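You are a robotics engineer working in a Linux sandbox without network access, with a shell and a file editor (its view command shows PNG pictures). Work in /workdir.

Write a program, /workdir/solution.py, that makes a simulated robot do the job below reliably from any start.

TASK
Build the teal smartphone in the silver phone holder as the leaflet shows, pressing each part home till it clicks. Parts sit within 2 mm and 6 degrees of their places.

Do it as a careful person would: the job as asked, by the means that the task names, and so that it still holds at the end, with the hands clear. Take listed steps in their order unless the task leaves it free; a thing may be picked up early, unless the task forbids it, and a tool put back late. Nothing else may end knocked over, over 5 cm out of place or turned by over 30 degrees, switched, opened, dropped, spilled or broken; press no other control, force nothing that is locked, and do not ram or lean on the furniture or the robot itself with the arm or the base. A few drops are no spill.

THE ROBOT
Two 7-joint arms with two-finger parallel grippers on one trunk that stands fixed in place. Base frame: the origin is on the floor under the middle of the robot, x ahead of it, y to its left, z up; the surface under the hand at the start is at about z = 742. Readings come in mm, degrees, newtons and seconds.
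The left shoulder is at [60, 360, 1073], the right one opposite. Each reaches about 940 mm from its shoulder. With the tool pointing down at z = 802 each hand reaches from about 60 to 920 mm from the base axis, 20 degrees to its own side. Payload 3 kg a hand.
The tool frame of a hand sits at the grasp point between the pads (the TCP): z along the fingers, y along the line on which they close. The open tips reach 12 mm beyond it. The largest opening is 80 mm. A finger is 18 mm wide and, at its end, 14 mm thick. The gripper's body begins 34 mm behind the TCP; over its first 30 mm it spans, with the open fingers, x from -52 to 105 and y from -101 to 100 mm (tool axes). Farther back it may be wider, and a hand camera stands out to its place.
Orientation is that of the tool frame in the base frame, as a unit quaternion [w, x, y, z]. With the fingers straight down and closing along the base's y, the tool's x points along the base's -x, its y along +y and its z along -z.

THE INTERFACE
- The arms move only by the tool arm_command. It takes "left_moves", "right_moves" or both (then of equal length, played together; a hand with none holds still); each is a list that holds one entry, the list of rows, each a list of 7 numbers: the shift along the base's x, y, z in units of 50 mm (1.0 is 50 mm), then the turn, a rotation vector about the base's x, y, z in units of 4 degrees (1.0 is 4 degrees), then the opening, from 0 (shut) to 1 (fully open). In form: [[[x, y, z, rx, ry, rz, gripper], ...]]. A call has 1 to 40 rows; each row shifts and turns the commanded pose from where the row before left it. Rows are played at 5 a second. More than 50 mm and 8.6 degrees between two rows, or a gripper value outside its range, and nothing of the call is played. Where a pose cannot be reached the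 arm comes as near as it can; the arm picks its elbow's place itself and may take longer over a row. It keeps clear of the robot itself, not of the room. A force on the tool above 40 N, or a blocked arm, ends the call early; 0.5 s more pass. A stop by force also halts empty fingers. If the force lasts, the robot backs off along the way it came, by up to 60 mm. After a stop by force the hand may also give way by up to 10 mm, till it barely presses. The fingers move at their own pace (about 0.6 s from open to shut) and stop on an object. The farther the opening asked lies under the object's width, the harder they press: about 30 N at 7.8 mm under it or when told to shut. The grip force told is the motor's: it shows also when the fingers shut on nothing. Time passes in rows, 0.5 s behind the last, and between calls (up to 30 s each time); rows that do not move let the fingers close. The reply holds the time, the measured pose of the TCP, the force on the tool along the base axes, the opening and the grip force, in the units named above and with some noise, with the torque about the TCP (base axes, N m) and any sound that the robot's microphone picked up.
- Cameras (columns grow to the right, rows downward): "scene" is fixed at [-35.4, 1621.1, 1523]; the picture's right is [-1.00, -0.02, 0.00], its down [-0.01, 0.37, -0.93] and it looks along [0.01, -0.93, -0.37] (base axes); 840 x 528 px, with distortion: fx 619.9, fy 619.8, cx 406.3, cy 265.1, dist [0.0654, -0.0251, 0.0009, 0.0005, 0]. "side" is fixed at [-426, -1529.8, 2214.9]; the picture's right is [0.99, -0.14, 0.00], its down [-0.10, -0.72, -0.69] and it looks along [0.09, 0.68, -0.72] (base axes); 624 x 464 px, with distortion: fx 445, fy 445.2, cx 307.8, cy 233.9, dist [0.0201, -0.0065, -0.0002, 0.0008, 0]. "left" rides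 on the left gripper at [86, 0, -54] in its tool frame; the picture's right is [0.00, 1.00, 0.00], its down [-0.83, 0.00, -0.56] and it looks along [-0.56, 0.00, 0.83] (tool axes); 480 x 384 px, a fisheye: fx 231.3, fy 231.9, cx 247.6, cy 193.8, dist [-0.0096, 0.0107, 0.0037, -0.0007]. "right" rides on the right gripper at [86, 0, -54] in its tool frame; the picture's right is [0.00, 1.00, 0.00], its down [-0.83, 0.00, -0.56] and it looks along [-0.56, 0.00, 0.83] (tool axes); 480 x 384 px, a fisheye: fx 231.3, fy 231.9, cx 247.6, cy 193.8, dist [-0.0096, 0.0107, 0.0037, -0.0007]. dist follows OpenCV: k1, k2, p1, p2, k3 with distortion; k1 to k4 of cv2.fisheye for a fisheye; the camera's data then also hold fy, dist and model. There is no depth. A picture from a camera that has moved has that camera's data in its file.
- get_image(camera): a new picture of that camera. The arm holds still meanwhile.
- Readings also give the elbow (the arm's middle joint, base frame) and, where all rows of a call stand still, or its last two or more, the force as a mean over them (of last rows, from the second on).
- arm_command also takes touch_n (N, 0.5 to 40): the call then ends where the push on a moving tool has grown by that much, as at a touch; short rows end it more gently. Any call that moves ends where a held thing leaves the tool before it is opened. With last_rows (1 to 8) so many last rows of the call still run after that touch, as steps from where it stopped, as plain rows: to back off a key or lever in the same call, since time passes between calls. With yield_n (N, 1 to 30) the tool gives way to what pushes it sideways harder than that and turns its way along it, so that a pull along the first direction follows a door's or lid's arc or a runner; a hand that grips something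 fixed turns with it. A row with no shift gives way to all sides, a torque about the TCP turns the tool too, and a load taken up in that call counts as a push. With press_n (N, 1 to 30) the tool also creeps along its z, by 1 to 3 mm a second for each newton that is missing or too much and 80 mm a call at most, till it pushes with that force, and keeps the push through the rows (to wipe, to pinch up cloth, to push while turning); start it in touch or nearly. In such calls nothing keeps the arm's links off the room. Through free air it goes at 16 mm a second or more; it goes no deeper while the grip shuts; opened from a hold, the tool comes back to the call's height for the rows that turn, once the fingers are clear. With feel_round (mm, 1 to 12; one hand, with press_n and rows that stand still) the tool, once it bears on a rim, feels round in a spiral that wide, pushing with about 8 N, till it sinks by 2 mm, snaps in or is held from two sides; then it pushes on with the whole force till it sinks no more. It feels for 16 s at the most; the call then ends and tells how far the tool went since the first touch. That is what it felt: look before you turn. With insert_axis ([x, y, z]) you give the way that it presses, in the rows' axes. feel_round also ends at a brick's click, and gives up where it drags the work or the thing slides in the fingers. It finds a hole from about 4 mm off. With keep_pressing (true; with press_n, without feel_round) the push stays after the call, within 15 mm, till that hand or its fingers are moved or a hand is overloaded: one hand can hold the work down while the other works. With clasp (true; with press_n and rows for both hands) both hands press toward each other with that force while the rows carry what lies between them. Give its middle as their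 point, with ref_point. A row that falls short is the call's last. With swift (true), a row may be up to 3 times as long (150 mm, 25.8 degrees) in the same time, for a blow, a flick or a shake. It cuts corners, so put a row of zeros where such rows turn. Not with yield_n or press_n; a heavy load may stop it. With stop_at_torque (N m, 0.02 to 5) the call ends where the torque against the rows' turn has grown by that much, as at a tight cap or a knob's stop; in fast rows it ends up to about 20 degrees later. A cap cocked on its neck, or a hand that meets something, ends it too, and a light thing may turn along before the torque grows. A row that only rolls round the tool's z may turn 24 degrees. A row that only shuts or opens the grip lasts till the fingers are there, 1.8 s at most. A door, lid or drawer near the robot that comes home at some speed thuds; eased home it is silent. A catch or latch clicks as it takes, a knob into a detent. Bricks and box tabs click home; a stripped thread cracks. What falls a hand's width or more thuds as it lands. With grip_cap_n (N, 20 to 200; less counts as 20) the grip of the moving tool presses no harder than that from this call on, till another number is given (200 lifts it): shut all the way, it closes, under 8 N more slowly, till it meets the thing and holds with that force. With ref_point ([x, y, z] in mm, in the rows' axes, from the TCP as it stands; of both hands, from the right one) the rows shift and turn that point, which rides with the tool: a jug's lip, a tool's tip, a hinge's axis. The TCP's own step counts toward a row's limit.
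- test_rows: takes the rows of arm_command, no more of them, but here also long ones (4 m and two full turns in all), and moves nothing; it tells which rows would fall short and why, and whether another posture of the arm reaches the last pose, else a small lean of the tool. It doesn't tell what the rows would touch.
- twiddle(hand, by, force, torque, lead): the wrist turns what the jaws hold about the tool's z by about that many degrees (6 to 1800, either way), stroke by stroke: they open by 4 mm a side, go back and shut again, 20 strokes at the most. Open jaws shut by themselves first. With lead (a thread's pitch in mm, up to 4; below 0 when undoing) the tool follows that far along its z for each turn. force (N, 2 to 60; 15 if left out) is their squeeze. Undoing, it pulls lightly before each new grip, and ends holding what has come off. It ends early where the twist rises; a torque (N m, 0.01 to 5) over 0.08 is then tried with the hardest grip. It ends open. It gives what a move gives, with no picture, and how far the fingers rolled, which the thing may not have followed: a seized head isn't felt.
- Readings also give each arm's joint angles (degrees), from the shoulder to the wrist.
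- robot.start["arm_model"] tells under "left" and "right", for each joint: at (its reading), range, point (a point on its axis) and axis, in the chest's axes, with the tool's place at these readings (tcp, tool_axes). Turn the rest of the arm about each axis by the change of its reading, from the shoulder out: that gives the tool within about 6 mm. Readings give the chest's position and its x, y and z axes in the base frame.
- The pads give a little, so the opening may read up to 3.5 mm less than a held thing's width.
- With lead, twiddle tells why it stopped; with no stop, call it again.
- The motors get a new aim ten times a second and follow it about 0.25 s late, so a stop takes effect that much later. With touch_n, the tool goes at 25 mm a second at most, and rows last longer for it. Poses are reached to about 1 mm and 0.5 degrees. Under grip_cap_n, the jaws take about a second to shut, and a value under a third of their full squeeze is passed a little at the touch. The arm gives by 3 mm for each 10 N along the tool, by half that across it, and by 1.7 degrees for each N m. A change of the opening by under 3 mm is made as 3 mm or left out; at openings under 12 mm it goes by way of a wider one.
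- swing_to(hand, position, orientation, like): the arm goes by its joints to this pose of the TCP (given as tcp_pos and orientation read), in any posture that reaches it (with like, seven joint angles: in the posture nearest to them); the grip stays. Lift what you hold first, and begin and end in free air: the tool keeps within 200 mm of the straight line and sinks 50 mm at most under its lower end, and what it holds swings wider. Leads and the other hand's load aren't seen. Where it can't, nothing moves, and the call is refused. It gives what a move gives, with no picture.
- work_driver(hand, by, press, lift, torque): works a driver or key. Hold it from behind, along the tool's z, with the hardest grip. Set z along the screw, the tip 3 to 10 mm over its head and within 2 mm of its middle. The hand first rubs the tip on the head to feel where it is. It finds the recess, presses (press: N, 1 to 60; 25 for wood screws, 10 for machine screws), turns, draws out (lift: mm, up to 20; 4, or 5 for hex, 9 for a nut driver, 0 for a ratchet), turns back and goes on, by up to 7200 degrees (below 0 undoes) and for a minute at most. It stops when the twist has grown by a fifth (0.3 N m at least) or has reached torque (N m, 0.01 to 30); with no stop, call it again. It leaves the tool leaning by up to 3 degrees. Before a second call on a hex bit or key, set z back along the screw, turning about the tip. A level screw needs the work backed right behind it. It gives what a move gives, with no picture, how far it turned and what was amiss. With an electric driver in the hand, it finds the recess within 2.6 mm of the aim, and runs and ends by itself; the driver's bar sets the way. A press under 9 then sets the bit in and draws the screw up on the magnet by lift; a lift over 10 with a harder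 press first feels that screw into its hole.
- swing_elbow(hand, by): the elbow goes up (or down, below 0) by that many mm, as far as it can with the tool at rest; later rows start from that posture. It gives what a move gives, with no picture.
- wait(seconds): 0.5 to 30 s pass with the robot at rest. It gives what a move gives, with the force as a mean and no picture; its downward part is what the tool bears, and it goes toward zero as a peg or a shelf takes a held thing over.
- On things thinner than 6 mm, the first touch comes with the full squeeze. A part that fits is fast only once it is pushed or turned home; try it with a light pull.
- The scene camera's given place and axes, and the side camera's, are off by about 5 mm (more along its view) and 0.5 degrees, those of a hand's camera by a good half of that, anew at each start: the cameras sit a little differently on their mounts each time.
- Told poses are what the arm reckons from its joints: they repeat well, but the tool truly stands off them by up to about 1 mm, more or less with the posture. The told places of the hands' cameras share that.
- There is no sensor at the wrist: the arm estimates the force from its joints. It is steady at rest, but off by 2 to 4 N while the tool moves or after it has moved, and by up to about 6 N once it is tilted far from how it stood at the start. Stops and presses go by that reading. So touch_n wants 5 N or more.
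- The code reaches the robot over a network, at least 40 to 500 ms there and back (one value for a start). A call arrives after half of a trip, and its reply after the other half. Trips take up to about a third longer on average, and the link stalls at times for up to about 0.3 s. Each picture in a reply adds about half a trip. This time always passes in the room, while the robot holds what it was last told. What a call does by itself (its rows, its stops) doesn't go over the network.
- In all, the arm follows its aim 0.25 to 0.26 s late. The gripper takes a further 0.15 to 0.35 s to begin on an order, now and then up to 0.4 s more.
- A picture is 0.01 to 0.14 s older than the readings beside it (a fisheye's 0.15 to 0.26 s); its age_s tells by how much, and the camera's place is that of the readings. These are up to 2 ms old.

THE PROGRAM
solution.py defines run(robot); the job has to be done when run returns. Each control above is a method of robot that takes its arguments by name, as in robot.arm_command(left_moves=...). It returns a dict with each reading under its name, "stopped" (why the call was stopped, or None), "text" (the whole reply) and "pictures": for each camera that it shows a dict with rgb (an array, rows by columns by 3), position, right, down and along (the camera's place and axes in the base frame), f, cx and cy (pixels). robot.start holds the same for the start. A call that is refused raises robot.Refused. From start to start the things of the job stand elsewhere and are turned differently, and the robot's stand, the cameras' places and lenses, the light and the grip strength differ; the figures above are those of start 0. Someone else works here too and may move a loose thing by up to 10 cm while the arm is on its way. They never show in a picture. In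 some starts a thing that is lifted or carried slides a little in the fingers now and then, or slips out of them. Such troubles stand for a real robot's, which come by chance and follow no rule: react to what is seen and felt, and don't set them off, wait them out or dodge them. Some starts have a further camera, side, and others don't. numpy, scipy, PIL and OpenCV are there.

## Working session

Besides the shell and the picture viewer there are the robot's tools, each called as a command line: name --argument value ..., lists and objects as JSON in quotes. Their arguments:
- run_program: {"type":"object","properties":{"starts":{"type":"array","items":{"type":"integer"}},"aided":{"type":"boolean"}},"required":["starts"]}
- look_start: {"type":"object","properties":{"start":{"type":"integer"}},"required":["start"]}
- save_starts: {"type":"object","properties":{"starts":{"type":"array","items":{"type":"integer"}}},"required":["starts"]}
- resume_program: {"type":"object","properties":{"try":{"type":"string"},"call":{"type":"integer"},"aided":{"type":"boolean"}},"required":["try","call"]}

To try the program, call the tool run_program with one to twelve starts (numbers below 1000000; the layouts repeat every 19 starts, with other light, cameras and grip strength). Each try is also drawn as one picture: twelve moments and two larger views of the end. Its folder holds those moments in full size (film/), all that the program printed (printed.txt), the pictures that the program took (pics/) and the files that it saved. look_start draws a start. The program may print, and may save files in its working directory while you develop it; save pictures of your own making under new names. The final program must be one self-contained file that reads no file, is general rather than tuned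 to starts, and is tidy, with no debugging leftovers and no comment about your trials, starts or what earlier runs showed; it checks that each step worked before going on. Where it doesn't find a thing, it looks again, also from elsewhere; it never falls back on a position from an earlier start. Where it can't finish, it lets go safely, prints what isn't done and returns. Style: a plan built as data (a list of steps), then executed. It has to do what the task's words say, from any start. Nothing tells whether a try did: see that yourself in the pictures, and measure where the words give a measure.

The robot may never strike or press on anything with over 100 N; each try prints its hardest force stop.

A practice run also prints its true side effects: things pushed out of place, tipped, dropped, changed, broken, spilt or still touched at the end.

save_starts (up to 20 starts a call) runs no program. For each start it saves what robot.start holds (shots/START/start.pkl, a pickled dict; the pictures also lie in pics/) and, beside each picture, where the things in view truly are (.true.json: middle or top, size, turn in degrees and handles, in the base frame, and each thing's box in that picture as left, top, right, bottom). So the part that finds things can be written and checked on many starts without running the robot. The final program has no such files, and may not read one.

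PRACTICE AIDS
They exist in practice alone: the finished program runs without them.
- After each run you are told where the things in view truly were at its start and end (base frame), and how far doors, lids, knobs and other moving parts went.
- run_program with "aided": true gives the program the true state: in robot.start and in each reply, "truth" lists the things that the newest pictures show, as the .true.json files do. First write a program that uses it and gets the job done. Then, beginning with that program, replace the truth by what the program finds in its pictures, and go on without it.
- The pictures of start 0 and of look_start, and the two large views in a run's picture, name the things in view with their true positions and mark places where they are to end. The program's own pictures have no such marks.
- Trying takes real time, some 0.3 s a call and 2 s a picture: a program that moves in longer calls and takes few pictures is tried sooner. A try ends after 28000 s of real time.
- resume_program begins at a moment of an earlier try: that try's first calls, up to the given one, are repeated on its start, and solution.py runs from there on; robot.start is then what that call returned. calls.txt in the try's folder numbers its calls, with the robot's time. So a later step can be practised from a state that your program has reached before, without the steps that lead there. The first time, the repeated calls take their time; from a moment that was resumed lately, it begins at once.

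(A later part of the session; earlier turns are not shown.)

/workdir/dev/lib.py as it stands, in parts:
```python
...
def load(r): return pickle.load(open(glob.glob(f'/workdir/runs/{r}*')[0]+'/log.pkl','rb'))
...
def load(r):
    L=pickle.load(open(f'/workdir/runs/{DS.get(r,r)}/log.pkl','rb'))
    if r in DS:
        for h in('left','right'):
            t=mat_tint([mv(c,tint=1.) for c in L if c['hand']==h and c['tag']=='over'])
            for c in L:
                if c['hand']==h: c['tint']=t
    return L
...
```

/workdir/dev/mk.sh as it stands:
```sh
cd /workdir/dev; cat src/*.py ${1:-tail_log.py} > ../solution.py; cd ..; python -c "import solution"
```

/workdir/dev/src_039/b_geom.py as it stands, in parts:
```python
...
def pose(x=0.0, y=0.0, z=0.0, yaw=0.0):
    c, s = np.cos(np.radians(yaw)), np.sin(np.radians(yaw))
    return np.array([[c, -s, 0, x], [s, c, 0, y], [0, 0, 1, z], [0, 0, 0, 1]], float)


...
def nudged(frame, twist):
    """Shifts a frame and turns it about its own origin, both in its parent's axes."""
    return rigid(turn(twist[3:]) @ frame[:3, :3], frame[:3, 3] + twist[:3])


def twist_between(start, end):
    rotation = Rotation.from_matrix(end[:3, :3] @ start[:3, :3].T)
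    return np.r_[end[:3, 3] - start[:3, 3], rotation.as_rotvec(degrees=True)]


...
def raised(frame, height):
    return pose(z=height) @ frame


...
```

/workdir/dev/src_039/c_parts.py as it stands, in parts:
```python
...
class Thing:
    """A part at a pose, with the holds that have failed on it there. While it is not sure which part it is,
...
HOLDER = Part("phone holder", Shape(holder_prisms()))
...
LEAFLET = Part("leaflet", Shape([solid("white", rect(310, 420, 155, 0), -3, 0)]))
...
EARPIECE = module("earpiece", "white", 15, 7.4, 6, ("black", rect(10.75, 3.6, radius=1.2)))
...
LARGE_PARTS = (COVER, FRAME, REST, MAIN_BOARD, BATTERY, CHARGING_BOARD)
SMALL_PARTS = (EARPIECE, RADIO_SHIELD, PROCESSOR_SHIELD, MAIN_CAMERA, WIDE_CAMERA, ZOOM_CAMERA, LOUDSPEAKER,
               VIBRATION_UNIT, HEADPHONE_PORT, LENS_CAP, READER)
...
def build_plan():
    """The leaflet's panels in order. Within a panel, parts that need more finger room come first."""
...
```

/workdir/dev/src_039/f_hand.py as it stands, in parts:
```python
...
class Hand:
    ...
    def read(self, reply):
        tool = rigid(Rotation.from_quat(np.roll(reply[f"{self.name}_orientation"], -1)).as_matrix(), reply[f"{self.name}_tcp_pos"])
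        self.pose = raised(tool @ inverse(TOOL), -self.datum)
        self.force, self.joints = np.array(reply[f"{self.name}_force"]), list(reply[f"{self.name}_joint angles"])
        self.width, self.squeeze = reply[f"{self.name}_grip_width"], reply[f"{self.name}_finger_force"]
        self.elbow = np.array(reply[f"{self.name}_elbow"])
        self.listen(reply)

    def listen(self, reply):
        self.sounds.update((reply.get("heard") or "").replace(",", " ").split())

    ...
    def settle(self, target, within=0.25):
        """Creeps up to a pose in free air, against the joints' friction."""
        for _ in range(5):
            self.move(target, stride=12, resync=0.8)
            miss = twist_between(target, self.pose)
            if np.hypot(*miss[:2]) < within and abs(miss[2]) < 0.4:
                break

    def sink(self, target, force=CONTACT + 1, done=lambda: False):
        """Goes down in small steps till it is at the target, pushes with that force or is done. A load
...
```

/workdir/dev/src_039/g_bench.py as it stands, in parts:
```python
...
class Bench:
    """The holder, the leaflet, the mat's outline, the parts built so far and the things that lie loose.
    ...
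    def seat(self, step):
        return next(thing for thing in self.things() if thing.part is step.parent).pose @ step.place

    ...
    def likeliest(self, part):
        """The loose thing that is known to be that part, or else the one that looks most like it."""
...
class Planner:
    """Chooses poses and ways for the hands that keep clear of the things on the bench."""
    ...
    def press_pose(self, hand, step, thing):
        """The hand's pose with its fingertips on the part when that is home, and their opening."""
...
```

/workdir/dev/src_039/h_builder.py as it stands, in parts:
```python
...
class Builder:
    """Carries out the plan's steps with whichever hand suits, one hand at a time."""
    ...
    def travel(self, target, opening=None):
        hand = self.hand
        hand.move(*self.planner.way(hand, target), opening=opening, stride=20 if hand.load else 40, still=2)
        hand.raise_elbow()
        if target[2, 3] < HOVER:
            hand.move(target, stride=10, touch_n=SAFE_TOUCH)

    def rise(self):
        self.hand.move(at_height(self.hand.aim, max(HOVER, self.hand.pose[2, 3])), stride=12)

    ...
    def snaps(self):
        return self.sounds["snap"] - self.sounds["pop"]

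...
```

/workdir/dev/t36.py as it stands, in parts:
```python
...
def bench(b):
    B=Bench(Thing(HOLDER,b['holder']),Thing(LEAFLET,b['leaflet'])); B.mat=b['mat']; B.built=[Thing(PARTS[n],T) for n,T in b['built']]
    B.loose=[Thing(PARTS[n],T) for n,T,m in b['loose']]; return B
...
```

```bash
cd /workdir; for d in $(ls -d */0[34]*_start* 2>/dev/null); do [ -f $d/events.txt ] && awk '/== earpiece/,/== radio/' $d/events.txt | grep -A1 '  press' | grep -v '^--' | paste - - | sed "s|^|$(basename $d) |" | cut -c1-230; done | tail -70
```

```text
031_start24 59   press [0.0, -19.2, 6.0, 180.0, 0.0] 24.5	59    sink 5.1/-0 4.1/-2 3.8/0 3.7/3 3.4/6 3.1/9 2.5/14snap xy [0.5 0.1] F [-1.  0.]
031_start25 91   press [-0.0, -19.2, 6.0, 180.0, 0.0] 24.5	91    sink 4.0/2 3.8/4 3.5/5 3.2/10 3.1/14 2.9/18 2.7/22 2.9/26 2.5/29snap xy [0.1 0.4] F [-7. -2.]
031_start26 55   press [0.0, -19.2, 6.0, -0.0, 0.0] 24.5	55    sink 5.4/0 4.1/1 3.8/2 3.6/5 3.3/8 3.1/12 2.9/15 2.5/17snap xy [ 0.3 -0.4] F [-0.  2.]
031_start27 59   press [0.0, -19.2, 6.0, 180.0, 0.0] 24.5	59    sink 4.0/4 3.9/5 3.7/9 3.5/13 3.4/17 3.3/21 3.0/25 2.9/28 2.8/30snap xy [0.3 0.2] F [-2. -1.]
031_start28 62   press [0.0, -19.2, 6.0, 0.0, 0.0] 24.5	62    sink 4.1/4 4.0/5 3.8/9 3.4/11 3.3/15 3.2/18 3.1/21 3.1/23 2.8/25snap xy [ 0.5 -0.1] F [ 2. -0.]
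031_start29 55   press [0.0, -19.2, 6.0, -0.0, 0.0] 24.5	55    sink 5.4/-0 4.1/0 4.3/3 4.1/5 3.8/8 3.5/12 3.3/16 2.6/18snap xy [ 0.3 -0.6] F [-2.  0.]
031_start30 55   press [0.0, -19.2, 6.0, 180.0, 0.0] 24.5	55    sink 3.5/4 3.3/4 3.0/8 3.0/10 2.7/13 2.6/17 2.5/20 2.5/22 2.3/25snap xy [ 0.6 -0.3] F [ 1. -1.]
031_start31 59   press [0.0, -19.2, 6.0, 180.0, 0.0] 24.5	59    sink 5.0/-0 4.3/-0 3.9/0 3.7/3 3.5/5 3.3/8 3.0/12 2.3/15snap xy [0.7 0. ] F [0. 0.]
031_start33 59   press [0.0, -19.3, 6.0, -0.0, 0.0] 24.5	59    sink 5.1/1 4.2/1 4.1/2 4.1/3 4.0/6 3.5/9 3.3/12 2.8/15snap xy [ 0.1 -0.6] F [-1. -1.]
031_start34 57   press [-0.0, -19.2, 6.0, 180.0, 0.0] 24.5	57    sink 4.7/1 4.1/2 4.0/5 3.7/8 3.5/10 3.3/14 3.1/16 3.1/18 2.5/21snap xy [ 1.3 -0.1] F [ 1. -1.]
031_start36 59   press [-0.0, -19.3, 6.0, -0.0, 0.0] 24.5	59    sink 3.9/2 3.8/4 3.5/5 3.4/8 3.6/12 3.6/16 3.5/18 3.3/22 2.5/23snap xy [0.3 0.1] F [0. 3.]
034_start21 61   press [0.0, -19.2, 6.0, 180.0, 0.0] 24.5	61    sink 4.5/0 4.3/3 4.1/5 3.6/8 3.4/11 3.3/15 3.1/18 3.0/22 2.8/24snap xy [0.6 0.4] F [0. 0.]
034_start26 62   press [-0.0, -19.2, 6.0, 0.0, 0.0] 24.5	62    sink 4.6/-0 4.1/2 4.0/4 3.9/5 3.7/9 3.7/13 3.7/18 3.6/21 3.1/22snap xy [ 0.1 -0.1] F [-2.  2.]
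034_start33 77   press [0.0, -19.3, 6.0, -0.0, 0.0] 24.5	77    sink 5.4/-1 4.3/-1 4.2/0 4.0/3 3.8/4 3.5/8 3.4/11 3.0/15snap xy [ 0.6 -0.5] F [-0.  1.]
034_start40 62   press [0.0, -19.3, 6.0, 180.0, 0.0] 24.5	62    sink 5.3/-0 4.5/-0 4.1/2 3.9/4 3.7/6 3.5/8 3.4/11 2.7/13snap xy [-0.   0.2] F [-0.  2.]
034_start41 55   press [0.0, -19.2, 6.0, -0.0, 0.0] 24.5	55    sink 4.4/1 4.3/3 4.2/5 4.0/9 3.9/12 3.7/16 3.6/20 3.3/23 2.9/26snap xy [ 0.2 -0.8] F [-2. -1.]
034_start47 55   press [0.0, -19.3, 6.0, -0.0, 0.0] 24.5	55    sink 5.4/-0 4.5/0 4.4/2 3.9/5 3.8/7 3.7/10 3.5/13 2.9/14snap xy [ 0.7 -0.3] F [-0. -1.]
034_start49 74   press [0.0, -19.2, 6.0, 180.0, 0.0] 24.5	74    sink 4.1/0 4.1/1 4.2/4 3.8/6 3.7/10 3.4/12 3.3/15 3.3/18 3.1/19snap xy [ 1.  -0.1] F [ 3. -3.]
034_start52 55   press [0.0, -19.2, 6.0, 0.0, 0.0] 24.5	55    sink 4.1/3 4.1/4 3.7/8 3.5/11 3.4/14 3.2/18 3.2/22 3.2/25 2.8/27snap xy [ 0.8 -0.6] F [1. 0.]
036_start57 55   press [-0.0, -19.3, 6.0, 180.0, 0.0] 24.5	55    sink 5.0/-0 4.0/-0 3.7/2 3.7/4 3.5/5 2.9/9 2.8/13 2.6/16 2.5/20snap xy [0.4 0.3] F [-3.  0.]
036_start58 61   press [0.0, -19.2, 6.0, 180.0, 0.0] 24.5	61    sink 4.9/0 4.1/1 4.0/2 3.8/5 3.6/8 3.4/13 3.0/16 2.5/20snap xy [0.5 0.2] F [-2. -2.]
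036_start60 59   press [0.0, -19.3, 6.0, 0.0, 0.0] 24.5	59    sink 3.7/3 3.5/6 3.3/8 3.1/10 2.9/14 2.8/18 2.7/21 2.7/25 2.5/28snap xy [ 0.4 -0.5] F [-0. -0.]
036_start61 55   press [0.0, -19.3, 6.0, -0.0, 0.0] 24.5	55    sink 5.8/0 4.3/1 3.9/2 3.8/4 3.5/8 3.3/12 3.2/13 3.1/16 2.7/22snap xy [ 0.6 -0.2] F [-2.  2.]
036_start62 59   press [0.0, -19.2, 6.0, 180.0, 0.0] 24.5	59    sink 4.7/-0 4.1/2 3.8/2 3.8/5 3.5/9 3.4/13 2.6/17snap xy [0.8 0.6] F [-0.  0.]
036_start63 63   press [-0.0, -19.3, 6.0, 180.0, 0.0] 24.5	63    sink 5.5/0 4.1/0 3.9/3 3.7/5 3.4/9 3.0/13 2.9/17 2.7/20 2.5/22snap xy [0.8 0.2] F [ 1. -3.]
036_start65 55   press [0.0, -19.2, 6.0, 180.0, 0.0] 24.5	55    sink 4.7/1 4.2/1 4.0/2 3.7/3 3.6/5 3.4/9 3.2/13 3.0/17 2.7/19snap xy [ 0.6 -0.1] F [-1. -1.]
036_start67 55   press [0.0, -19.2, 6.0, -0.0, 0.0] 24.5	55    sink 6.2/0 4.6/-0 4.2/1 4.0/4 3.6/7 3.4/10 3.2/14 3.0/15 2.6/19snap xy [ 0.5 -0.8] F [ 1. -1.]
036_start69 74   press [0.0, -19.2, 6.0, 180.0, 0.0] 24.5	74    sink 4.8/-1 4.2/2 4.0/4 3.8/5 3.6/8 3.4/12 3.3/16 3.2/19 2.7/21snap xy [0.3 0.2] F [-1. -1.]
036_start70 55   press [0.0, -19.2, 6.0, 0.0, 0.0] 24.5	55    sink 5.6/1 4.3/1 4.0/2 3.9/4 3.5/8 3.3/10 3.1/13 2.8/17 2.6/20snap xy [ 0.5 -0.6] F [-1. -0.]
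036_start97 57   press [-0.0, -19.2, 6.0, 180.0, 0.0] 24.5	57    sink 5.1/0 3.8/0 3.7/2 3.5/5 3.4/10 3.2/13 3.1/17 2.9/20 2.5/21snap xy [0.8 0.4] F [0. 1.]
037_start123 62   press [0.0, -19.3, 6.0, 0.0, 0.0] 24.5	62    sink 5.0/-0 4.3/0 3.7/1 3.5/3 3.2/6 3.0/9 3.0/12 2.9/15 2.4/17snap xy [ 0.5 -0.6] F [-2. -0.]
037_start125 55   press [0.0, -19.2, 6.0, 180.0, 0.0] 24.5	55    sink 4.2/3 4.0/5 3.6/9 3.4/12 3.3/13 3.2/15 3.1/18 2.8/23 2.3/23snap xy [0.2 0. ] F [ 3. -2.]
037_start128 65   press [0.0, -19.3, 6.0, 0.0, 0.0] 24.5	65    sink 5.2/-1 4.1/-0 3.8/2 3.7/3 3.4/5 3.0/9 2.9/11 2.8/17 2.4/17snap xy [ 0.7 -1. ] F [ 3. -1.]
037_start129 57   press [0.0, -19.3, 6.0, 180.0, 0.0] 24.5	57    sink 5.7/-0 4.9/0 3.8/3 3.7/5 3.5/8 3.4/10 3.3/14 2.7/15snap xy [0.2 0. ] F [-1. -2.]
037_start130 55   press [-0.0, -19.2, 6.0, 180.0, 0.0] 24.5	55    sink 5.5/1 4.2/-0 3.9/1 3.7/4 3.5/7 3.3/10 3.0/15 2.5/15snap xy [0.3 0.5] F [0. 1.]
037_start131 55   press [0.0, -19.2, 6.0, 0.0, 0.0] 24.5	55    sink 4.2/0 4.1/3 3.9/6 3.7/6 3.7/10 3.6/13 3.5/16 3.3/18 3.0/24snap xy [-0.  -0.2] F [-5.  4.]
037_start132 61   press [0.0, -19.3, 6.0, 180.0, 0.0] 24.5	61    sink 4.6/1 4.3/1 3.9/3 3.8/5 3.4/9 3.1/13 2.9/16 2.8/20 2.6/22snap xy [0.5 0.6] F [-0.  0.]
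037_start135 57   press [0.0, -19.2, 6.0, 180.0, 0.0] 24.5	57    sink 5.4/0 4.3/2 4.0/2 3.8/6 3.8/8 3.7/10 3.6/13 3.1/17snap xy [0.9 0.4] F [2. 2.]
037_start139 59   press [0.0, -19.3, 6.0, 180.0, 0.0] 24.5	59    sink 4.0/1 3.7/3 3.4/5 3.2/9 3.0/13 2.8/17 2.7/22 2.6/26 2.4/29snap xy [0.1 0.2] F [-2.  0.]
037_start143 55   press [0.0, -19.3, 6.0, -0.0, 0.0] 24.5	55    sink 5.4/0 4.4/-1 3.7/2 3.6/4 3.5/6 3.4/10 3.2/13 2.7/16snap xy [ 0.7 -0.6] F [-0.  0.]
037_start154 63   press [-0.0, -19.2, 6.0, 180.0, 0.0] 24.5	63    sink 4.5/-0 4.2/2 4.2/3 4.1/5 3.8/8 3.6/11 3.5/14 3.3/18 2.9/21snap xy [0.8 0.2] F [ 2. -1.]
037_start78 73   press [0.0, -19.2, 6.0, 180.0, 0.0] 24.5	73    sink 5.6/0 3.9/-1 3.6/1 3.5/4 3.2/5 3.0/10 2.8/13 2.6/16 2.2/16snap xy [0.9 0.3] F [ 4. -1.]
040_start152 62   press [0.0, -19.3, 6.0, 180.0, 0.0] 24.5	62    sink 5.3/2 4.2/0 3.9/4 3.7/6 3.4/9 3.1/12 2.9/16 2.8/16 2.4/21snap xy [0.7 0.3] F [-4. -1.]
040_start153 71   press [0.0, -19.2, 6.0, 180.0, 0.0] 24.5	71    sink 5.3/0 4.4/1 3.7/1 3.6/5 3.3/9 3.4/14 3.0/17 2.9/19 2.7/24snap xy [0.7 0.4] F [-0. -2.]
040_start155 55   press [0.0, -19.2, 6.0, 0.0, 0.0] 24.5	55    sink 4.4/-0 4.1/1 3.9/4 3.8/4 3.6/8 3.4/11 3.2/15 3.2/18 2.8/22snap xy [ 0.4 -0.3] F [-2. -2.]
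040_start156 55   press [0.0, -19.3, 6.0, -0.0, 0.0] 24.5	55    sink 5.3/1 4.1/2 4.1/4 3.8/7 3.6/10 3.7/15 3.6/16 3.4/20 2.8/21snap xy [ 0.2 -0.5] F [ 0. -1.]
040_start157 59   press [0.0, -19.2, 6.0, 180.0, 0.0] 24.5	59    sink 5.9/0 4.8/0 3.8/2 3.6/4 3.3/9 3.1/13 2.6/17snap xy [0.4 0.3] F [-2.  0.]
040_start159 55   press [0.0, -19.2, 6.0, -0.0, 0.0] 24.5	55    sink 3.9/4 3.6/6 3.3/9 3.3/14 3.1/18 2.9/20 2.8/24 2.8/28 2.5/32snap xy [ 0.5 -0.6] F [-0.  1.]
040_start162 55   press [0.0, -19.2, 6.0, -0.0, 0.0] 24.5	55    sink 5.5/0 4.5/0 3.7/1 3.5/3 3.4/5 3.2/8 3.0/12 2.5/15snap xy [ 0.4 -0.4] F [-1. -1.]
040_start165 55   press [0.0, -19.2, 6.0, 0.0, 0.0] 24.5	55    sink 4.2/1 3.5/3 3.3/6 3.0/10 3.3/14 3.1/18 3.0/21 2.9/25 2.8/30 xy [ 0.1 -0.6] F [-5.  2.]
040_start165 61   press [0.0, -19.3, 6.0, -0.0, 0.0] 24.5	61    sink 5.3/0 4.3/0 3.8/3 3.5/4 3.1/8 3.1/12 2.5/15snap xy [ 0.8 -0.6] F [-3.  1.]
040_start169 59   press [-0.0, -19.2, 6.0, -0.0, 0.0] 24.5	59    sink 3.3/6 3.1/9 2.9/12 2.9/15 2.8/18 2.7/21 2.6/25 2.6/27 2.6/29 xy [ 0.3 -0.9] F [-1. -2.]
040_start169 65   press [0.0, -19.3, 6.0, -0.0, 0.0] 24.5	65    sink 3.1/9 3.0/11 2.9/14 2.7/17 2.6/19 2.6/22 2.6/25 2.6/28 2.4/30snap xy [ 0.8 -0.3] F [2. 0.]
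040_start173 55   press [-0.0, -19.2, 6.0, 180.0, 0.0] 24.5	55    sink 5.7/-1 4.5/-0 4.1/3 4.0/5 3.7/8 3.6/11 3.4/15 3.3/17 2.6/21snap xy [0.4 0.2] F [ 0. -1.]
040_start192 55   press [-0.0, -19.3, 6.0, 180.0, 0.0] 24.5	55    sink 5.3/1 4.2/2 4.0/4 3.8/5 3.5/10 3.3/13 3.2/17 2.9/19 2.5/21snap xy [0.  0.2] F [-2.  1.]
040_start211 55   press [0.0, -19.2, 6.0, 180.0, 0.0] 24.5	55    sink 5.7/0 4.3/1 4.1/4 3.9/6 4.0/9 3.8/12 3.5/16 2.8/19snap xy [0.9 0.2] F [-2.  0.]
```

```bash
cd /workdir; python - <<'E'
import glob,re,collections,numpy as np
D=collections.defaultdict(list)
for f in sorted(glob.glob('runs/03[4-9]_start*/events.txt')+glob.glob('runs/040_start*/events.txt')):
    L=open(f).read().split('\n'); cur=None
    for i,l in enumerate(L):
        m=re.search(r'== (.*) t ',l)
        if m: cur=m.group(1)
        if '  press [' in l and 'sink' in L[i+1]:
            s=re.findall(r'(-?[\d.]+)/(-?\d+)(\w*)',L[i+1].split('xy')[0])
            z=np.array([float(a) for a,b,c in s]); F=np.array([float(b) for a,b,c in s]); sn=any('snap' in c for a,b,c in s)
            if len(z)>2: D[cur].append((sn,F[-2],F[-1],z[-2],z[-1],z[F>2.5][0] if (F>2.5).any() else np.nan))
for k,v in D.items():
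    v=np.array(v,float); ok=v[:,0]>0
    if ok.any(): print('%-20s n %d fail %d  Fbefore'%(k,len(v),(~ok).sum()),np.percentile(v[ok,1],[0,10,50,90,100]).round(),'z touch %.1f before %.1f after %.1f'%(np.nanmedian(v[ok,5]),np.median(v[ok,3]),np.median(v[ok,4])))
E
grep -n "" runs/040_start192/events.txt | awk '/== battery/,/== back cover/' | cut -c1-200 | head -40
```

```text
charging board       n 43 fail 0  Fbefore [12. 12. 14. 18. 19.] z touch 4.3 before 3.9 after 3.0
main board           n 43 fail 0  Fbefore [11. 11. 13. 15. 17.] z touch 4.0 before 3.4 after 2.7
earpiece             n 45 fail 2  Fbefore [11. 13. 17. 25. 28.] z touch 3.9 before 3.0 after 2.6
radio shield         n 41 fail 0  Fbefore [ 9. 11. 12. 14. 15.] z touch 4.0 before 3.7 after 2.7
processor shield     n 41 fail 0  Fbefore [10. 12. 13. 15. 16.] z touch 4.0 before 3.7 after 2.7
wide camera          n 41 fail 0  Fbefore [ 8. 11. 12. 14. 16.] z touch 4.0 before 3.6 after 2.5
main camera          n 41 fail 0  Fbefore [ 9. 11. 12. 14. 15.] z touch 3.8 before 3.4 after 2.4
zoom camera          n 41 fail 0  Fbefore [ 8. 10. 12. 14. 14.] z touch 3.8 before 3.4 after 2.4
loudspeaker          n 41 fail 0  Fbefore [ 9. 10. 13. 15. 16.] z touch 3.9 before 3.4 after 2.5
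vibration unit       n 41 fail 0  Fbefore [ 6.  9. 10. 14. 15.] z touch 4.1 before 3.8 after 2.7
headphone port       n 41 fail 0  Fbefore [ 8.  8. 10. 14. 14.] z touch 4.2 before 3.7 after 2.6
battery              n 41 fail 0  Fbefore [10. 13. 15. 16. 19.] z touch 4.0 before 3.6 after 2.7
back cover           n 41 fail 0  Fbefore [14. 17. 18. 20. 22.] z touch 4.5 before 4.0 after 3.1
lens cap             n 122 fail 0  Fbefore [ 9. 11. 12. 14. 16.] z touch 4.3 before 3.9 after 2.9
fingerprint reader   n 40 fail 0  Fbefore [ 9. 10. 13. 14. 15.] z touch 4.2 before 3.9 after 2.8
157:107 == battery t 1338.9 real 1491 n 664
158:109   measure left batter > battery True [0.2, 0.94, -0.08] [732.6, 119.9, 753.4, -87.2, 0.0] ([733.0, 118.0], 753.0, -87.0, 0)
159:109   pick battery cost 0.4 hold [0.0, 0.0, 1.8, 0.0, 0.0] seatyaw False 54.0 62.0
160:109    sink 6.3/0 5.0/1 3.7/2 2.3/0 0.7/1 0.2/1 xy [ 1.  -0.4] F [0. 0.]
161:109   held w 53.0 39.7
162:109   ! move the left hand was stopped: stopped in row 4 (left hand): the force on the tool changed by as much as was asked ([581.2, 120.8, 756.1, -89.8, 0.3], 53.0, 12.2, 15.4) 
163:109   ! in put_down
164:109   ! move the left hand was stopped: stopped in row 4 (left hand): the force on the tool changed by as much as was asked ([580.8, 122.1, 756.0, -90.3, 0.2], 53.0, 12.2, 15.4) 
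165:109   ! in put_down
166:109   ! move the left hand was stopped: stopped in row 4 (left hand): the force on the tool changed by as much as was asked ([581.3, 121.1, 755.9, -89.8, 0.2], 53.0, 12.2, 15.4) 
167:109   ! in put_down
168:109   ! move the left hand was stopped: stopped in row 4 (left hand): the force on the tool changed by as much as was asked ([581.0, 120.6, 755.3, -90.2, 0.2], 53.0, 12.2, 15.8) 
169:109   ! in put_down
170:109   ! move the left hand was stopped: stopped in row 4 (left hand): the force on the tool changed by as much as was asked ([580.8, 121.6, 755.5, -89.7, 0.3], 53.0, 12.2, 15.6) 
171:109   ! in put_down
172:109   ! move the left hand was stopped: stopped in row 4 (left hand): the force on the tool changed by as much as was asked ([581.2, 120.8, 755.0, -90.2, 0.2], 53.0, 12.2, 15.9) 
173:109   ! in put_down
174:109   ! move the left hand was stopped: stopped in row 4 (left hand): the force on the tool changed by as much as was asked ([581.5, 121.8, 754.9, -90.2, 0.2], 53.0, 12.2, 15.9) 
175:109   ! in put_down
176:109   ! move the left hand was stopped: stopped in row 4 (left hand): the force on the tool changed by as much as was asked ([581.1, 120.5, 754.7, -89.7, 0.2], 53.0, 12.2, 15.8) 
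177:109   ! in put_down
178:109   ! move the left hand was stopped: stopped in row 4 (left hand): the force on the tool changed by as much as was asked ([581.1, 121.4, 754.4, -90.2, 0.5], 53.0, 12.2, 15.6) 
179:109   ! in put_down
180:109    sink 14.6/3 14.6/6 xy [ 0.6 -0.5] F [ 1. -0.]
181:109   put down [580.5, 122.1, 785.9, -89.8, 0.2]
182:111   measure right batter > battery False [-0.1, -0.01, 0.0] [583.3, 123.2, 745.3, -89.8, 0.0] ([581.0, 120.0], 753.0, -90.0, 1)
183:115   seek battery [588.8, 123.0, 742.0, -89.4, 0.0] [([581.0, 120.0], 753.0, -90.0, 1)]
184:117   measure right batter > battery True [0.0, 0.98, 0.0] [581.5, 121.9, 753.3, -90.3, 0.0] ([581.0, 120.0], 753.0, -90.0, 1)
185:117   pick battery cost 1.0 hold [0.0, 0.0, 2.6, 90.0, 0.0] seatyaw 90 52.0 60.0
186:117    sink 4.9/-0 3.5/-0 2.5/0 1.7/-0 0.6/0 -0.3/-0 xy [-0.2  0.1] F [ 1. -0.]
187:117   held w 51.2 39.3
188:119    phone [-0.12 -0.34 -0.  ] [ 0.04  0.11 -0.27]
189:119    sink 4.3/1 2.7/1 1.3/2 0.1/2 xy [-0.2 -0.6] F [1. 2.]
190:121    phone [-0.04  0.11  0.07] [-0.03 -0.07 -0.14]
191:121   measure right batter > battery True [-1.32, 1.36, 0.4] ('SEAT', [-0.2, -0.0, 0.9, -0.3, 0.3], 'off 0.22') ([666.0, -180.0], 760.0, -90.0, 0)
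192:121   press [-0.0, 0.0, 6.0, 180.0, 0.0] 0
193:121    sink 5.7/0 4.1/0 3.7/2 3.7/5 3.6/8 3.5/12 3.4/15 2.5/17snap xy [0.6 0.1] F [-2. -0.]
194:121 == back cover t 1616.2 real 1676 n 786
```

```bash
cd /workdir/dev; ls -t x*.py | head; cat $(ls -t x*.py | head -1) | head -60; cat t36.py t23.py; grep -n -m3 "" ../runs/040_start169/calls.txt | cut -c1-200
```

```text
x7.py
x6.py
x5.py
x4.py
x1.py
x2.py
x3.py
def _run(robot):
    b=Builder(robot); b.bench=b.overview(); b.planner=Planner(b.bench)
    for b.hand in b.hands: b.park()
    b.use(b.hands[1]); hand=b.hand; rng=np.random.default_rng(1); G={}
    for i in range(48):
        mode=['below5','below3','above4','above3'][i%4]
        pad=b.bench.holder.pose@pose(rng.uniform(-5,5),rng.uniform(-35,20),PAD_TOP,90+rng.uniform(-50,50))
        try:
            b.travel(raised(pad,8),0); hand.settle(raised(pad,5)); hand.sink(raised(pad,-6)); zc=hand.pose[2,3]; n=0; tr=[]
            st=int(mode[-1])/10
            if mode[0]=='b':
                hand.move(raised(hand.aim,2),resync=0); tr.append(hand.pose[2,3]-zc)
                while hand.pose[2,3]<zc+0.35 and n<20: hand.move(raised(hand.aim,st),resync=0); n+=1; tr.append(hand.pose[2,3]-zc)
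            else:
                hand.move(at_height(hand.aim,zc+2.5),resync=0); tr.append(hand.pose[2,3]-zc)
                while hand.pose[2,3]>zc+0.9 and n<20: hand.move(raised(hand.aim,-st),resync=0); n+=1; tr.append(hand.pose[2,3]-zc)
            g=hand.pose[2,3]-zc; hand.set_fingers(0)
            G.setdefault(mode,[]).append((round(float(g),1),round(float(hand.pose[2,3]-zc),1),n)); ev(mode,np.round(tr,1),(hand.pose-pad)[:2,3].round(1))
        except Setback as e: G.setdefault('stop',[]).append(mode)
        b.rise()
    for k,v in G.items(): print(k,[x if k=='stop' else x[1] for x in sorted(v)],k!='stop' and np.mean([x[2] for x in v]).round(1))
    LOG.clear()
from t23 import *
class H(Hand):
    def __init__(s,name): s.name=name; s.side=1 if name=='left' else -1; s.shoulder=np.array([60.,s.side*360.])
def bench(b):
    B=Bench(Thing(HOLDER,b['holder']),Thing(LEAFLET,b['leaflet'])); B.mat=b['mat']; B.built=[Thing(PARTS[n],T) for n,T in b['built']]
    B.loose=[Thing(PARTS[n],T) for n,T,m in b['loose']]; return B
if __name__=='__main__':
  for r in ('035_start21','035_start78','035_start97'):
    L=load2(r); B=bench(L[33]['bench']); t=[t for t in B.loose if t.part is RADIO_SHIELD][0]; h=H('right'); print(r,show(t.pose),show(B.leaflet.pose))
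    rows=[]
    for lean in (-8,-16,-20,-24,-27,16,24,32,40,45):
        for yaw in np.arange(0,360,7.5):
            g=holds(t.part,[yaw],[0],[LOWEST_TIP],[lean])[0]; F=t.pose@g.hold
            rows.append((round(float(clearance([F],BODY,[B.leaflet])[0]),1),lean,round(yaw_of(F)),round(h.stretch(F)),round(h.wrist(F)),round(g.play,1),bites(t.part,g)))
    rows=[x for x in rows if x[3]<795 and abs(x[4])<155]; rows.sort(reverse=True)
    for x in rows[:12]: print('  ',x)
from lib import *
def load2(r):
    L=pickle.load(open(f'/workdir/runs/{r}/log.pkl','rb'))
    for c in L: c['rgb']=cv2.imdecode(c['rgb'],1)
    return L
PARTS['battery']=BATTERY
def things(b): return [Thing(HOLDER,b['holder'])]+[Thing(PARTS[n],T) for n,T in b['built']]+[Thing(PARTS[n],T) for n,T,m in b['loose'] if not PARTS[n].small]
if __name__=='__main__':
  for r in sys.argv[1:]:
    L=load2(r); print(r)
    for i,c in enumerate(L):
        if not c['tag'].startswith('check_hold'): continue
        name,hold,landing=c['load']; part=PARTS[name]; out=[]
        for k in (i-1,i):
            d=L[k]; v=mv(d); held=Thing(part,d['H']@inverse(hold))
            bd=[t for t in things(d['bench']) if t.part is not part]
            f=fit([v],[held],(1.5,1.5,FIXED,FIXED,FIXED,FIXED),bd); g=fit([v],[held],(1.5,1.5,1.5,FIXED,FIXED,FIXED),bd)
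            rel=lambda T:(inverse(d['H'])@T)[:3,3]-inverse(hold)[:3,3]
            tr=[t for t in d['truth'] if t['name'].endswith(name)]
            tr=min(tr,key=lambda t:np.hypot(*(t['centre'][:2]-held.pose[:2,3]))) if tr else None
            out+=['fit',rel(f.pose)[:2].round(1),'fz',rel(g.pose).round(1),'tr',tr and rel(pose(*tr['centre'][:2],tr['foot_top_z'][0])).round(1),'|']
        print('%3d %-6s %s tip %.1f'%(i,name[:6],c['hand'][0],hold[2,3]),*out)
1:1 1.1 s arm_command
2:2 2.1 s arm_command
3:3 3.9 s arm_command
```

```bash
cd /workdir/dev; cat > mkres.py <<'E'
# usage: mkres.py RUN K  -> prints call number of picture K, writes /tmp/state.py
import sys
from t23 import *
r,k=sys.argv[1],int(sys.argv[2]); L=pickle.load(open(f'/workdir/runs/{r}/log.pkl','rb'))
calls=[l for l in open(f'/workdir/runs/{r}/calls.txt') if 'get_image' in l]; print(calls[k-1])
c=L[k-1]; hs={}
for d in L[:k]: hs[d['hand']]=(d['X'].tolist(),np.array(d['tint']).tolist(),float(d['datum']))
b=L[k]['bench']
S=dict(hands=hs,hand=c['hand'],holder=b['holder'].tolist(),leaflet=b['leaflet'].tolist(),mat=b['mat'].tolist(),built=[(n,T.tolist()) for n,T in b['built']],loose=[(n,T.tolist()) for n,T,m in b['loose']])
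open('/tmp/state.py','w').write('\nS0=%r\n'%S+'''
def restore(robot):
    P={p.name:p for p in (*LARGE_PARTS,*SMALL_PARTS)}; A=np.array
    b=Builder(robot); b.bench=B=Bench(Thing(HOLDER,A(S0['holder'])),Thing(LEAFLET,A(S0['leaflet']))); B.mat=A(S0['mat'],np.float32)
    B.built=[Thing(P[n],A(T)) for n,T in S0['built']]; B.loose=[Thing(P[n],A(T)) for n,T in S0['loose']]; b.planner=Planner(B)
    for h in b.hands:
        X,t,d=S0['hands'][h.name]; h.correction,h.tint,h.datum=A(X),A(t),d; h.read(robot.start); h.aim=h.pose
        if h.name==S0['hand']: b.hand=h
    return b
''')
E
python mkres.py 040_start169 59; sed -n 305,325p ../runs/040_start169/calls.txt
cat > x8.py <<'E'
ROLL=0.0; SHIFT=0.0
def _run(robot):
    b=restore(robot); step=build_plan()[3]; STATE['stepobj']=step; hand=b.hand; thing=b.bench.likeliest(EARPIECE)
    target,opening=b.planner.press_pose(hand,step,thing); seat=b.bench.seat(step)
    target=nudged(target,np.r_[SHIFT*seat[:3,1],-ROLL*seat[:3,0]]); before=b.snaps()
    b.travel(raised(target,7),opening); hand.settle(raised(target,3.5),0.5)
    hand.sink(raised(target,-3),33,lambda:b.snaps()>before); print(EV[-1],hand.width,twist_between(target,hand.pose).round(2)); b.rise()
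E
cat tail_log.py /tmp/state.py x8.py > /tmp/t.py; sh mk.sh /tmp/t.py
```

```text
349 599.9 s get_image

305 533.0 s arm_command
306 534.2 s arm_command
307 535.5 s arm_command
308 536.8 s arm_command
309 538.0 s arm_command
310 542.4 s arm_command
311 542.6 s get_image
312 547.0 s arm_command
313 547.1 s get_image
314 555.2 s arm_command
315 557.3 s arm_command
316 558.1 s arm_command
317 559.0 s arm_command
318 559.8 s arm_command
319 560.7 s arm_command
320 561.5 s arm_command
321 562.6 s arm_command
322 563.6 s arm_command
323 564.7 s arm_command
324 565.8 s arm_command
325 566.8 s arm_command
```

resume_program --try "040_start169" --call 349 --aided true

```text
start 169: the program ran to its end; ended at 625 s after 19 calls; force stops 0; side effects: none; picture: runs/041_start169/film.png
truly, at the start (base frame, mm): phone frame middle [568.0, 283.0, 745.0], turned 145.0 degrees; main board middle [688.0, 171.0, 756.0], turned -88.0 degrees; charging board middle [510.0, 142.0, 756.0], turned 60.0 degrees; processor shield middle [471.0, -221.0, 744.0], turned -24.0 degrees; radio shield middle [534.0, -194.0, 744.0], turned 41.0 degrees; earpiece middle [458.0, -123.0, 745.0], turned 175.0 degrees; main camera middle [501.0, -35.0, 745.0], turned -2.0 degrees; wide camera middle [536.0, -388.0, 745.0], turned 66.0 degrees; zoom camera middle [673.0, -386.0, 745.0], turned 78.0 degrees; loudspeaker middle [662.0, -190.0, 745.0], turned 165.0 degrees; vibration unit middle [680.0, -157.0, 744.0], turned 17.0 degrees; slim battery middle [684.0, 261.0, 756.0], turned -88.0 degrees; back cover middle [520.0, 149.0, 748.0], turned -80.0 degrees; lens cap middle [576.0, -251.0, 744.0], turned 13.0 degrees; lens cap middle [431.0, -285.0, 743.0],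 turned -134.0 degrees; fingerprint reader middle [508.0, -337.0, 744.0], turned -64.0 degrees
truly, at the end (base frame, mm): phone frame middle [630.0, -79.0, 759.0], turned -90.0 degrees; main board middle [666.0, -79.0, 762.0], turned -90.0 degrees; charging board middle [575.0, -79.0, 762.0], turned -90.0 degrees; processor shield middle [471.0, -221.0, 744.0], turned -24.0 degrees; radio shield middle [534.0, -194.0, 744.0], turned 41.0 degrees; earpiece middle [692.0, -79.0, 763.0], turned -87.0 degrees; main camera middle [501.0, -35.0, 745.0], turned -2.0 degrees; wide camera middle [536.0, -388.0, 745.0], turned 66.0 degrees; zoom camera middle [673.0, -386.0, 745.0], turned 78.0 degrees; loudspeaker middle [662.0, -190.0, 745.0], turned 165.0 degrees; vibration unit middle [680.0, -157.0, 744.0], turned 17.0 degrees; headphone port middle [742.0, -211.0, 745.0], turned -71.0 degrees; slim battery middle [684.0, 261.0, 756.0], turned -88.0 degrees; back cover middle [519.0, 149.0, 748.0], turned -80.0 degrees; lens cap middle [703.0, -25.0, 744.0], turned 78.0 degrees; lens cap middle [431.0, -285.0, 743.0], turned -134.0 degrees
0    sink 2.9/12 2.8/13 2.7/16 2.6/19 2.5/22 2.5/25 2.5/28 2.5/31 2.4/35 xy [ 0.7 -0.3] F [-1.  2.] 24.4 [ 0.7  -0.35 -0.55 -0.18 -0.06 -0.19]
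 {} t 624.9 real 242 cpu 1
```

```bash
cd /workdir/dev; sed -i 's/^ROLL=.*/ROLL=1.0; SHIFT=0.0/' x8.py; cat tail_log.py /tmp/state.py x8.py > /tmp/t.py; sh mk.sh /tmp/t.py
```

```text
(no output)
```

resume_program --try "040_start169" --call 349 --aided true

```text
start 169: the program ran to its end; ended at 623 s after 19 calls; force stops 0; side effects: none; picture: runs/042_start169/film.png
truly, at the start (base frame, mm): phone frame middle [568.0, 283.0, 745.0], turned 145.0 degrees; main board middle [688.0, 171.0, 756.0], turned -88.0 degrees; charging board middle [510.0, 142.0, 756.0], turned 60.0 degrees; processor shield middle [471.0, -221.0, 744.0], turned -24.0 degrees; radio shield middle [534.0, -194.0, 744.0], turned 41.0 degrees; earpiece middle [458.0, -123.0, 745.0], turned 175.0 degrees; main camera middle [501.0, -35.0, 745.0], turned -2.0 degrees; wide camera middle [536.0, -388.0, 745.0], turned 66.0 degrees; zoom camera middle [673.0, -386.0, 745.0], turned 78.0 degrees; loudspeaker middle [662.0, -190.0, 745.0], turned 165.0 degrees; vibration unit middle [680.0, -157.0, 744.0], turned 17.0 degrees; slim battery middle [684.0, 261.0, 756.0], turned -88.0 degrees; back cover middle [520.0, 149.0, 748.0], turned -80.0 degrees; lens cap middle [576.0, -251.0, 744.0], turned 13.0 degrees; lens cap middle [431.0, -285.0, 743.0], turned -134.0 degrees; fingerprint reader middle [508.0, -337.0, 744.0], turned -64.0 degrees
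truly, at the end (base frame, mm): phone frame middle [630.0, -79.0, 759.0], turned -90.0 degrees; main board middle [666.0, -79.0, 762.0], turned -90.0 degrees; charging board middle [575.0, -80.0, 762.0], turned -90.0 degrees; processor shield middle [471.0, -221.0, 744.0], turned -24.0 degrees; radio shield middle [534.0, -194.0, 744.0], turned 41.0 degrees; earpiece middle [692.0, -79.0, 762.0], turned -91.0 degrees; main camera middle [501.0, -35.0, 745.0], turned -2.0 degrees; wide camera middle [536.0, -388.0, 745.0], turned 66.0 degrees; zoom camera middle [673.0, -386.0, 745.0], turned 78.0 degrees; loudspeaker middle [662.0, -190.0, 745.0], turned 165.0 degrees; vibration unit middle [680.0, -157.0, 744.0], turned 17.0 degrees; headphone port middle [742.0, -211.0, 745.0], turned -71.0 degrees; slim battery middle [684.0, 261.0, 756.0], turned -88.0 degrees; back cover middle [519.0, 149.0, 748.0], turned -80.0 degrees; lens cap middle [703.0, -25.0, 744.0], turned 78.0 degrees; lens cap middle [431.0, -285.0, 743.0], turned -134.0 degrees
0    sink 4.1/3 3.8/4 3.7/5 3.3/8 3.2/11 3.0/14 2.8/17 2.9/20 2.3/21snap xy [ 1.  -0.5] F [ 4. -0.] 24.1 [ 1.04 -0.46 -0.65 -0.25  0.16  0.46]
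 {'snap': 1} t 623.1 real 12 cpu 1
```

```bash
cd /workdir/dev; sed -i 's/^ROLL=.*/ROLL=2.0; SHIFT=0.0/' x8.py; cat tail_log.py /tmp/state.py x8.py > /tmp/t.py; sh mk.sh /tmp/t.py
```

```text
(no output)
```

resume_program --try "040_start169" --call 349 --aided true

```text
start 169: the program ran to its end; ended at 616 s after 12 calls; force stops 0; side effects: none; picture: runs/043_start169/film.png
truly, at the start (base frame, mm): phone frame middle [568.0, 283.0, 745.0], turned 145.0 degrees; main board middle [688.0, 171.0, 756.0], turned -88.0 degrees; charging board middle [510.0, 142.0, 756.0], turned 60.0 degrees; processor shield middle [471.0, -221.0, 744.0], turned -24.0 degrees; radio shield middle [534.0, -194.0, 744.0], turned 41.0 degrees; earpiece middle [458.0, -123.0, 745.0], turned 175.0 degrees; main camera middle [501.0, -35.0, 745.0], turned -2.0 degrees; wide camera middle [536.0, -388.0, 745.0], turned 66.0 degrees; zoom camera middle [673.0, -386.0, 745.0], turned 78.0 degrees; loudspeaker middle [662.0, -190.0, 745.0], turned 165.0 degrees; vibration unit middle [680.0, -157.0, 744.0], turned 17.0 degrees; slim battery middle [684.0, 261.0, 756.0], turned -88.0 degrees; back cover middle [520.0, 149.0, 748.0], turned -80.0 degrees; lens cap middle [576.0, -251.0, 744.0], turned 13.0 degrees; lens cap middle [431.0, -285.0, 743.0], turned -134.0 degrees; fingerprint reader middle [508.0, -337.0, 744.0], turned -64.0 degrees
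truly, at the end (base frame, mm): phone frame middle [630.0, -79.0, 759.0], turned -90.0 degrees; main board middle [666.0, -79.0, 762.0], turned -90.0 degrees; charging board middle [575.0, -79.0, 762.0], turned -90.0 degrees; processor shield middle [471.0, -221.0, 744.0], turned -24.0 degrees; radio shield middle [534.0, -194.0, 744.0], turned 41.0 degrees; earpiece middle [693.0, -79.0, 762.0], turned -91.0 degrees; main camera middle [501.0, -35.0, 745.0], turned -2.0 degrees; wide camera middle [536.0, -388.0, 745.0], turned 66.0 degrees; zoom camera middle [673.0, -386.0, 745.0], turned 78.0 degrees; loudspeaker middle [662.0, -190.0, 745.0], turned 165.0 degrees; vibration unit middle [680.0, -157.0, 744.0], turned 17.0 degrees; headphone port middle [742.0, -211.0, 745.0], turned -71.0 degrees; slim battery middle [684.0, 261.0, 756.0], turned -88.0 degrees; back cover middle [519.0, 149.0, 748.0], turned -80.0 degrees; lens cap middle [703.0, -25.0, 744.0], turned 78.0 degrees; lens cap middle [431.0, -285.0, 743.0], turned -134.0 degrees
0    sink 5.2/1 4.7/1 4.4/4 4.0/5 3.7/8 3.5/12 3.4/15 2.3/16snap xy [ 0.6 -0.5] F [ 0. -1.] 24.2 [ 0.55 -0.55 -0.75 -0.18 -0.44 -0.18]
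 {'snap': 1} t 616.0 real 8 cpu 1
```

```bash
cd /workdir/dev; cat > x8.py <<'E'
ROLL=1.5; SHIFT=0.0
def _run(robot):
    b=restore(robot); step=build_plan()[3]; STATE['stepobj']=step; hand=b.hand; thing=b.bench.likeliest(EARPIECE)
    target,opening=b.planner.press_pose(hand,step,thing); seat=b.bench.seat(step)
    target=nudged(target,np.r_[SHIFT*seat[:3,1],-ROLL*seat[:3,0]]); before=b.snaps()
    b.travel(raised(target,7),opening); hand.settle(raised(target,3.5),0.5); f0=hand.force[2]
    def done():
        if hand.force[2]-f0>2:
            r=robot.get_image(camera='scene'); hand.listen(r)
            print(round(hand.force[2]-f0),round(hand.pose[2,3]-target[2,3],1),[(t['name'][:6],t['centre'],t['foot_top_z'],t['yaw'],t['tilt']) for t in r['truth'] if t['name'] in('phone frame','charging board')])
        return b.snaps()>before
    hand.sink(raised(target,-3),33,done); print(EV[-1],hand.width,twist_between(target,hand.pose).round(2)); done(); b.rise()
E
cat tail_log.py /tmp/state.py x8.py > /tmp/t.py; sh mk.sh /tmp/t.py
```

```text
(no output)
```

resume_program --try "040_start169" --call 349 --aided true

```text
start 169: the program ran to its end; ended at 622 s after 25 calls; force stops 0; side effects: none; picture: runs/044_start169/film.png
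truly, at the start (base frame, mm): phone frame middle [568.0, 283.0, 745.0], turned 145.0 degrees; main board middle [688.0, 171.0, 756.0], turned -88.0 degrees; charging board middle [510.0, 142.0, 756.0], turned 60.0 degrees; processor shield middle [471.0, -221.0, 744.0], turned -24.0 degrees; radio shield middle [534.0, -194.0, 744.0], turned 41.0 degrees; earpiece middle [458.0, -123.0, 745.0], turned 175.0 degrees; main camera middle [501.0, -35.0, 745.0], turned -2.0 degrees; wide camera middle [536.0, -388.0, 745.0], turned 66.0 degrees; zoom camera middle [673.0, -386.0, 745.0], turned 78.0 degrees; loudspeaker middle [662.0, -190.0, 745.0], turned 165.0 degrees; vibration unit middle [680.0, -157.0, 744.0], turned 17.0 degrees; slim battery middle [684.0, 261.0, 756.0], turned -88.0 degrees; back cover middle [520.0, 149.0, 748.0], turned -80.0 degrees; lens cap middle [576.0, -251.0, 744.0], turned 13.0 degrees; lens cap middle [431.0, -285.0, 743.0], turned -134.0 degrees; fingerprint reader middle [508.0, -337.0, 744.0], turned -64.0 degrees
truly, at the end (base frame, mm): phone frame middle [630.0, -79.0, 759.0], turned -90.0 degrees; main board middle [666.0, -79.0, 762.0], turned -90.0 degrees; charging board middle [575.0, -79.0, 762.0], turned -90.0 degrees; processor shield middle [471.0, -221.0, 744.0], turned -24.0 degrees; radio shield middle [534.0, -194.0, 744.0], turned 41.0 degrees; earpiece middle [692.0, -79.0, 762.0], turned -91.0 degrees; main camera middle [501.0, -35.0, 745.0], turned -2.0 degrees; wide camera middle [536.0, -388.0, 745.0], turned 66.0 degrees; zoom camera middle [673.0, -386.0, 745.0], turned 78.0 degrees; loudspeaker middle [662.0, -190.0, 745.0], turned 165.0 degrees; vibration unit middle [680.0, -157.0, 744.0],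 turned 17.0 degrees; headphone port middle [742.0, -211.0, 745.0], turned -71.0 degrees; slim battery middle [684.0, 261.0, 756.0], turned -88.0 degrees; back cover middle [519.0, 149.0, 748.0], turned -80.0 degrees; lens cap middle [703.0, -25.0, 744.0], turned 78.0 degrees; lens cap middle [431.0, -285.0, 743.0], turned -134.0 degrees
3 1.1 [('phone ', [630.0, -79.0, 759.0], [756.0, 762.0], -90.0, 0), ('chargi', [576.0, -79.0, 762.0], [759.0, 765.0], -90.0, 0)]
4 1.0 [('phone ', [630.0, -79.0, 760.0], [756.0, 764.0], -90.0, 1), ('chargi', [576.0, -79.0, 764.0], [761.0, 767.0], -90.0, 1)]
7 0.7 [('phone ', [630.0, -79.0, 761.0], [755.0, 767.0], -90.0, 2), ('chargi', [576.0, -79.0, 767.0], [763.0, 770.0], -90.0, 2)]
11 0.4 [('phone ', [631.0, -79.0, 761.0], [755.0, 766.0], -90.0, 2), ('chargi', [576.0, -79.0, 766.0], [763.0, 770.0], -90.0, 2)]
14 0.2 [('phone ', [631.0, -80.0, 761.0], [755.0, 766.0], -90.0, 2), ('chargi', [576.0, -80.0, 766.0], [763.0, 769.0], -90.0, 2)]
17 -0.1 [('phone ', [630.0, -80.0, 760.0], [755.0, 765.0], -90.0, 2), ('chargi', [576.0, -80.0, 765.0], [762.0, 768.0], -90.0, 2)]
19 -0.2 [('phone ', [630.0, -80.0, 760.0], [755.0, 764.0], -90.0, 1), ('chargi', [576.0, -80.0, 764.0], [761.0, 767.0], -90.0, 1)]
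22 -0.1 [('phone ', [630.0, -80.0, 760.0], [755.0, 765.0], -90.0, 1), ('chargi', [576.0, -80.0, 765.0], [761.0, 768.0], -90.0, 1)]
24 -0.9 [('phone ', [630.0, -80.0, 759.0], [756.0, 762.0], -90.0, 0), ('chargi', [576.0, -80.0, 762.0], [759.0, 765.0], -90.0, 0)]
0    sink 4.1/3 4.0/4 3.7/7 3.4/11 3.2/14 2.9/17 2.8/19 2.9/22 2.1/24snap xy [ 0.2 -0.7] F [-1. -1.] 23.9 [ 0.19 -0.71 -0.95 -0.01 -0.1  -0.03]
24 -0.9 [('phone ', [630.0, -80.0, 759.0], [756.0, 762.0], -90.0, 0), ('chargi', [576.0, -80.0, 762.0], [759.0, 765.0], -90.0, 0)]
 {'snap': 1} t 622.0 real 20 cpu 1
```

```bash
cd /workdir/dev; cat > x8.py <<'E'
ROLL=1.5; SHIFT=0.0
def _run(robot):
    b=restore(robot); step=build_plan()[3]; STATE['stepobj']=step; hand=b.hand; thing=b.bench.likeliest(EARPIECE)
    target,opening=b.planner.press_pose(hand,step,thing); seat=b.bench.seat(step)
    before=b.snaps()
    b.travel(raised(target,7),opening); hand.settle(raised(target,3.5),0.5); f0=hand.force[2]
    def done():
        if hand.force[2]-f0>2:
            r=robot.get_image(camera='scene'); hand.listen(r)
            print(round(hand.force[2]-f0),round(hand.pose[2,3]-target[2,3],1),[(t['centre'],t['foot_top_z'],t['tilt']) for t in r['truth'] if t['name'] in('phone frame','charging board')])
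        return b.snaps()>before
    hand.sink(raised(target,-3),14.5,done)
    target=nudged(target,np.r_[SHIFT*seat[:3,1],-ROLL*seat[:3,0]])
    hand.sink(raised(target,-3),14.5,done); print(EV[-1],hand.width,twist_between(target,hand.pose).round(2)); b.rise()
E
cat tail_log.py /tmp/state.py x8.py > /tmp/t.py; sh mk.sh /tmp/t.py
```

```text
(no output)
```

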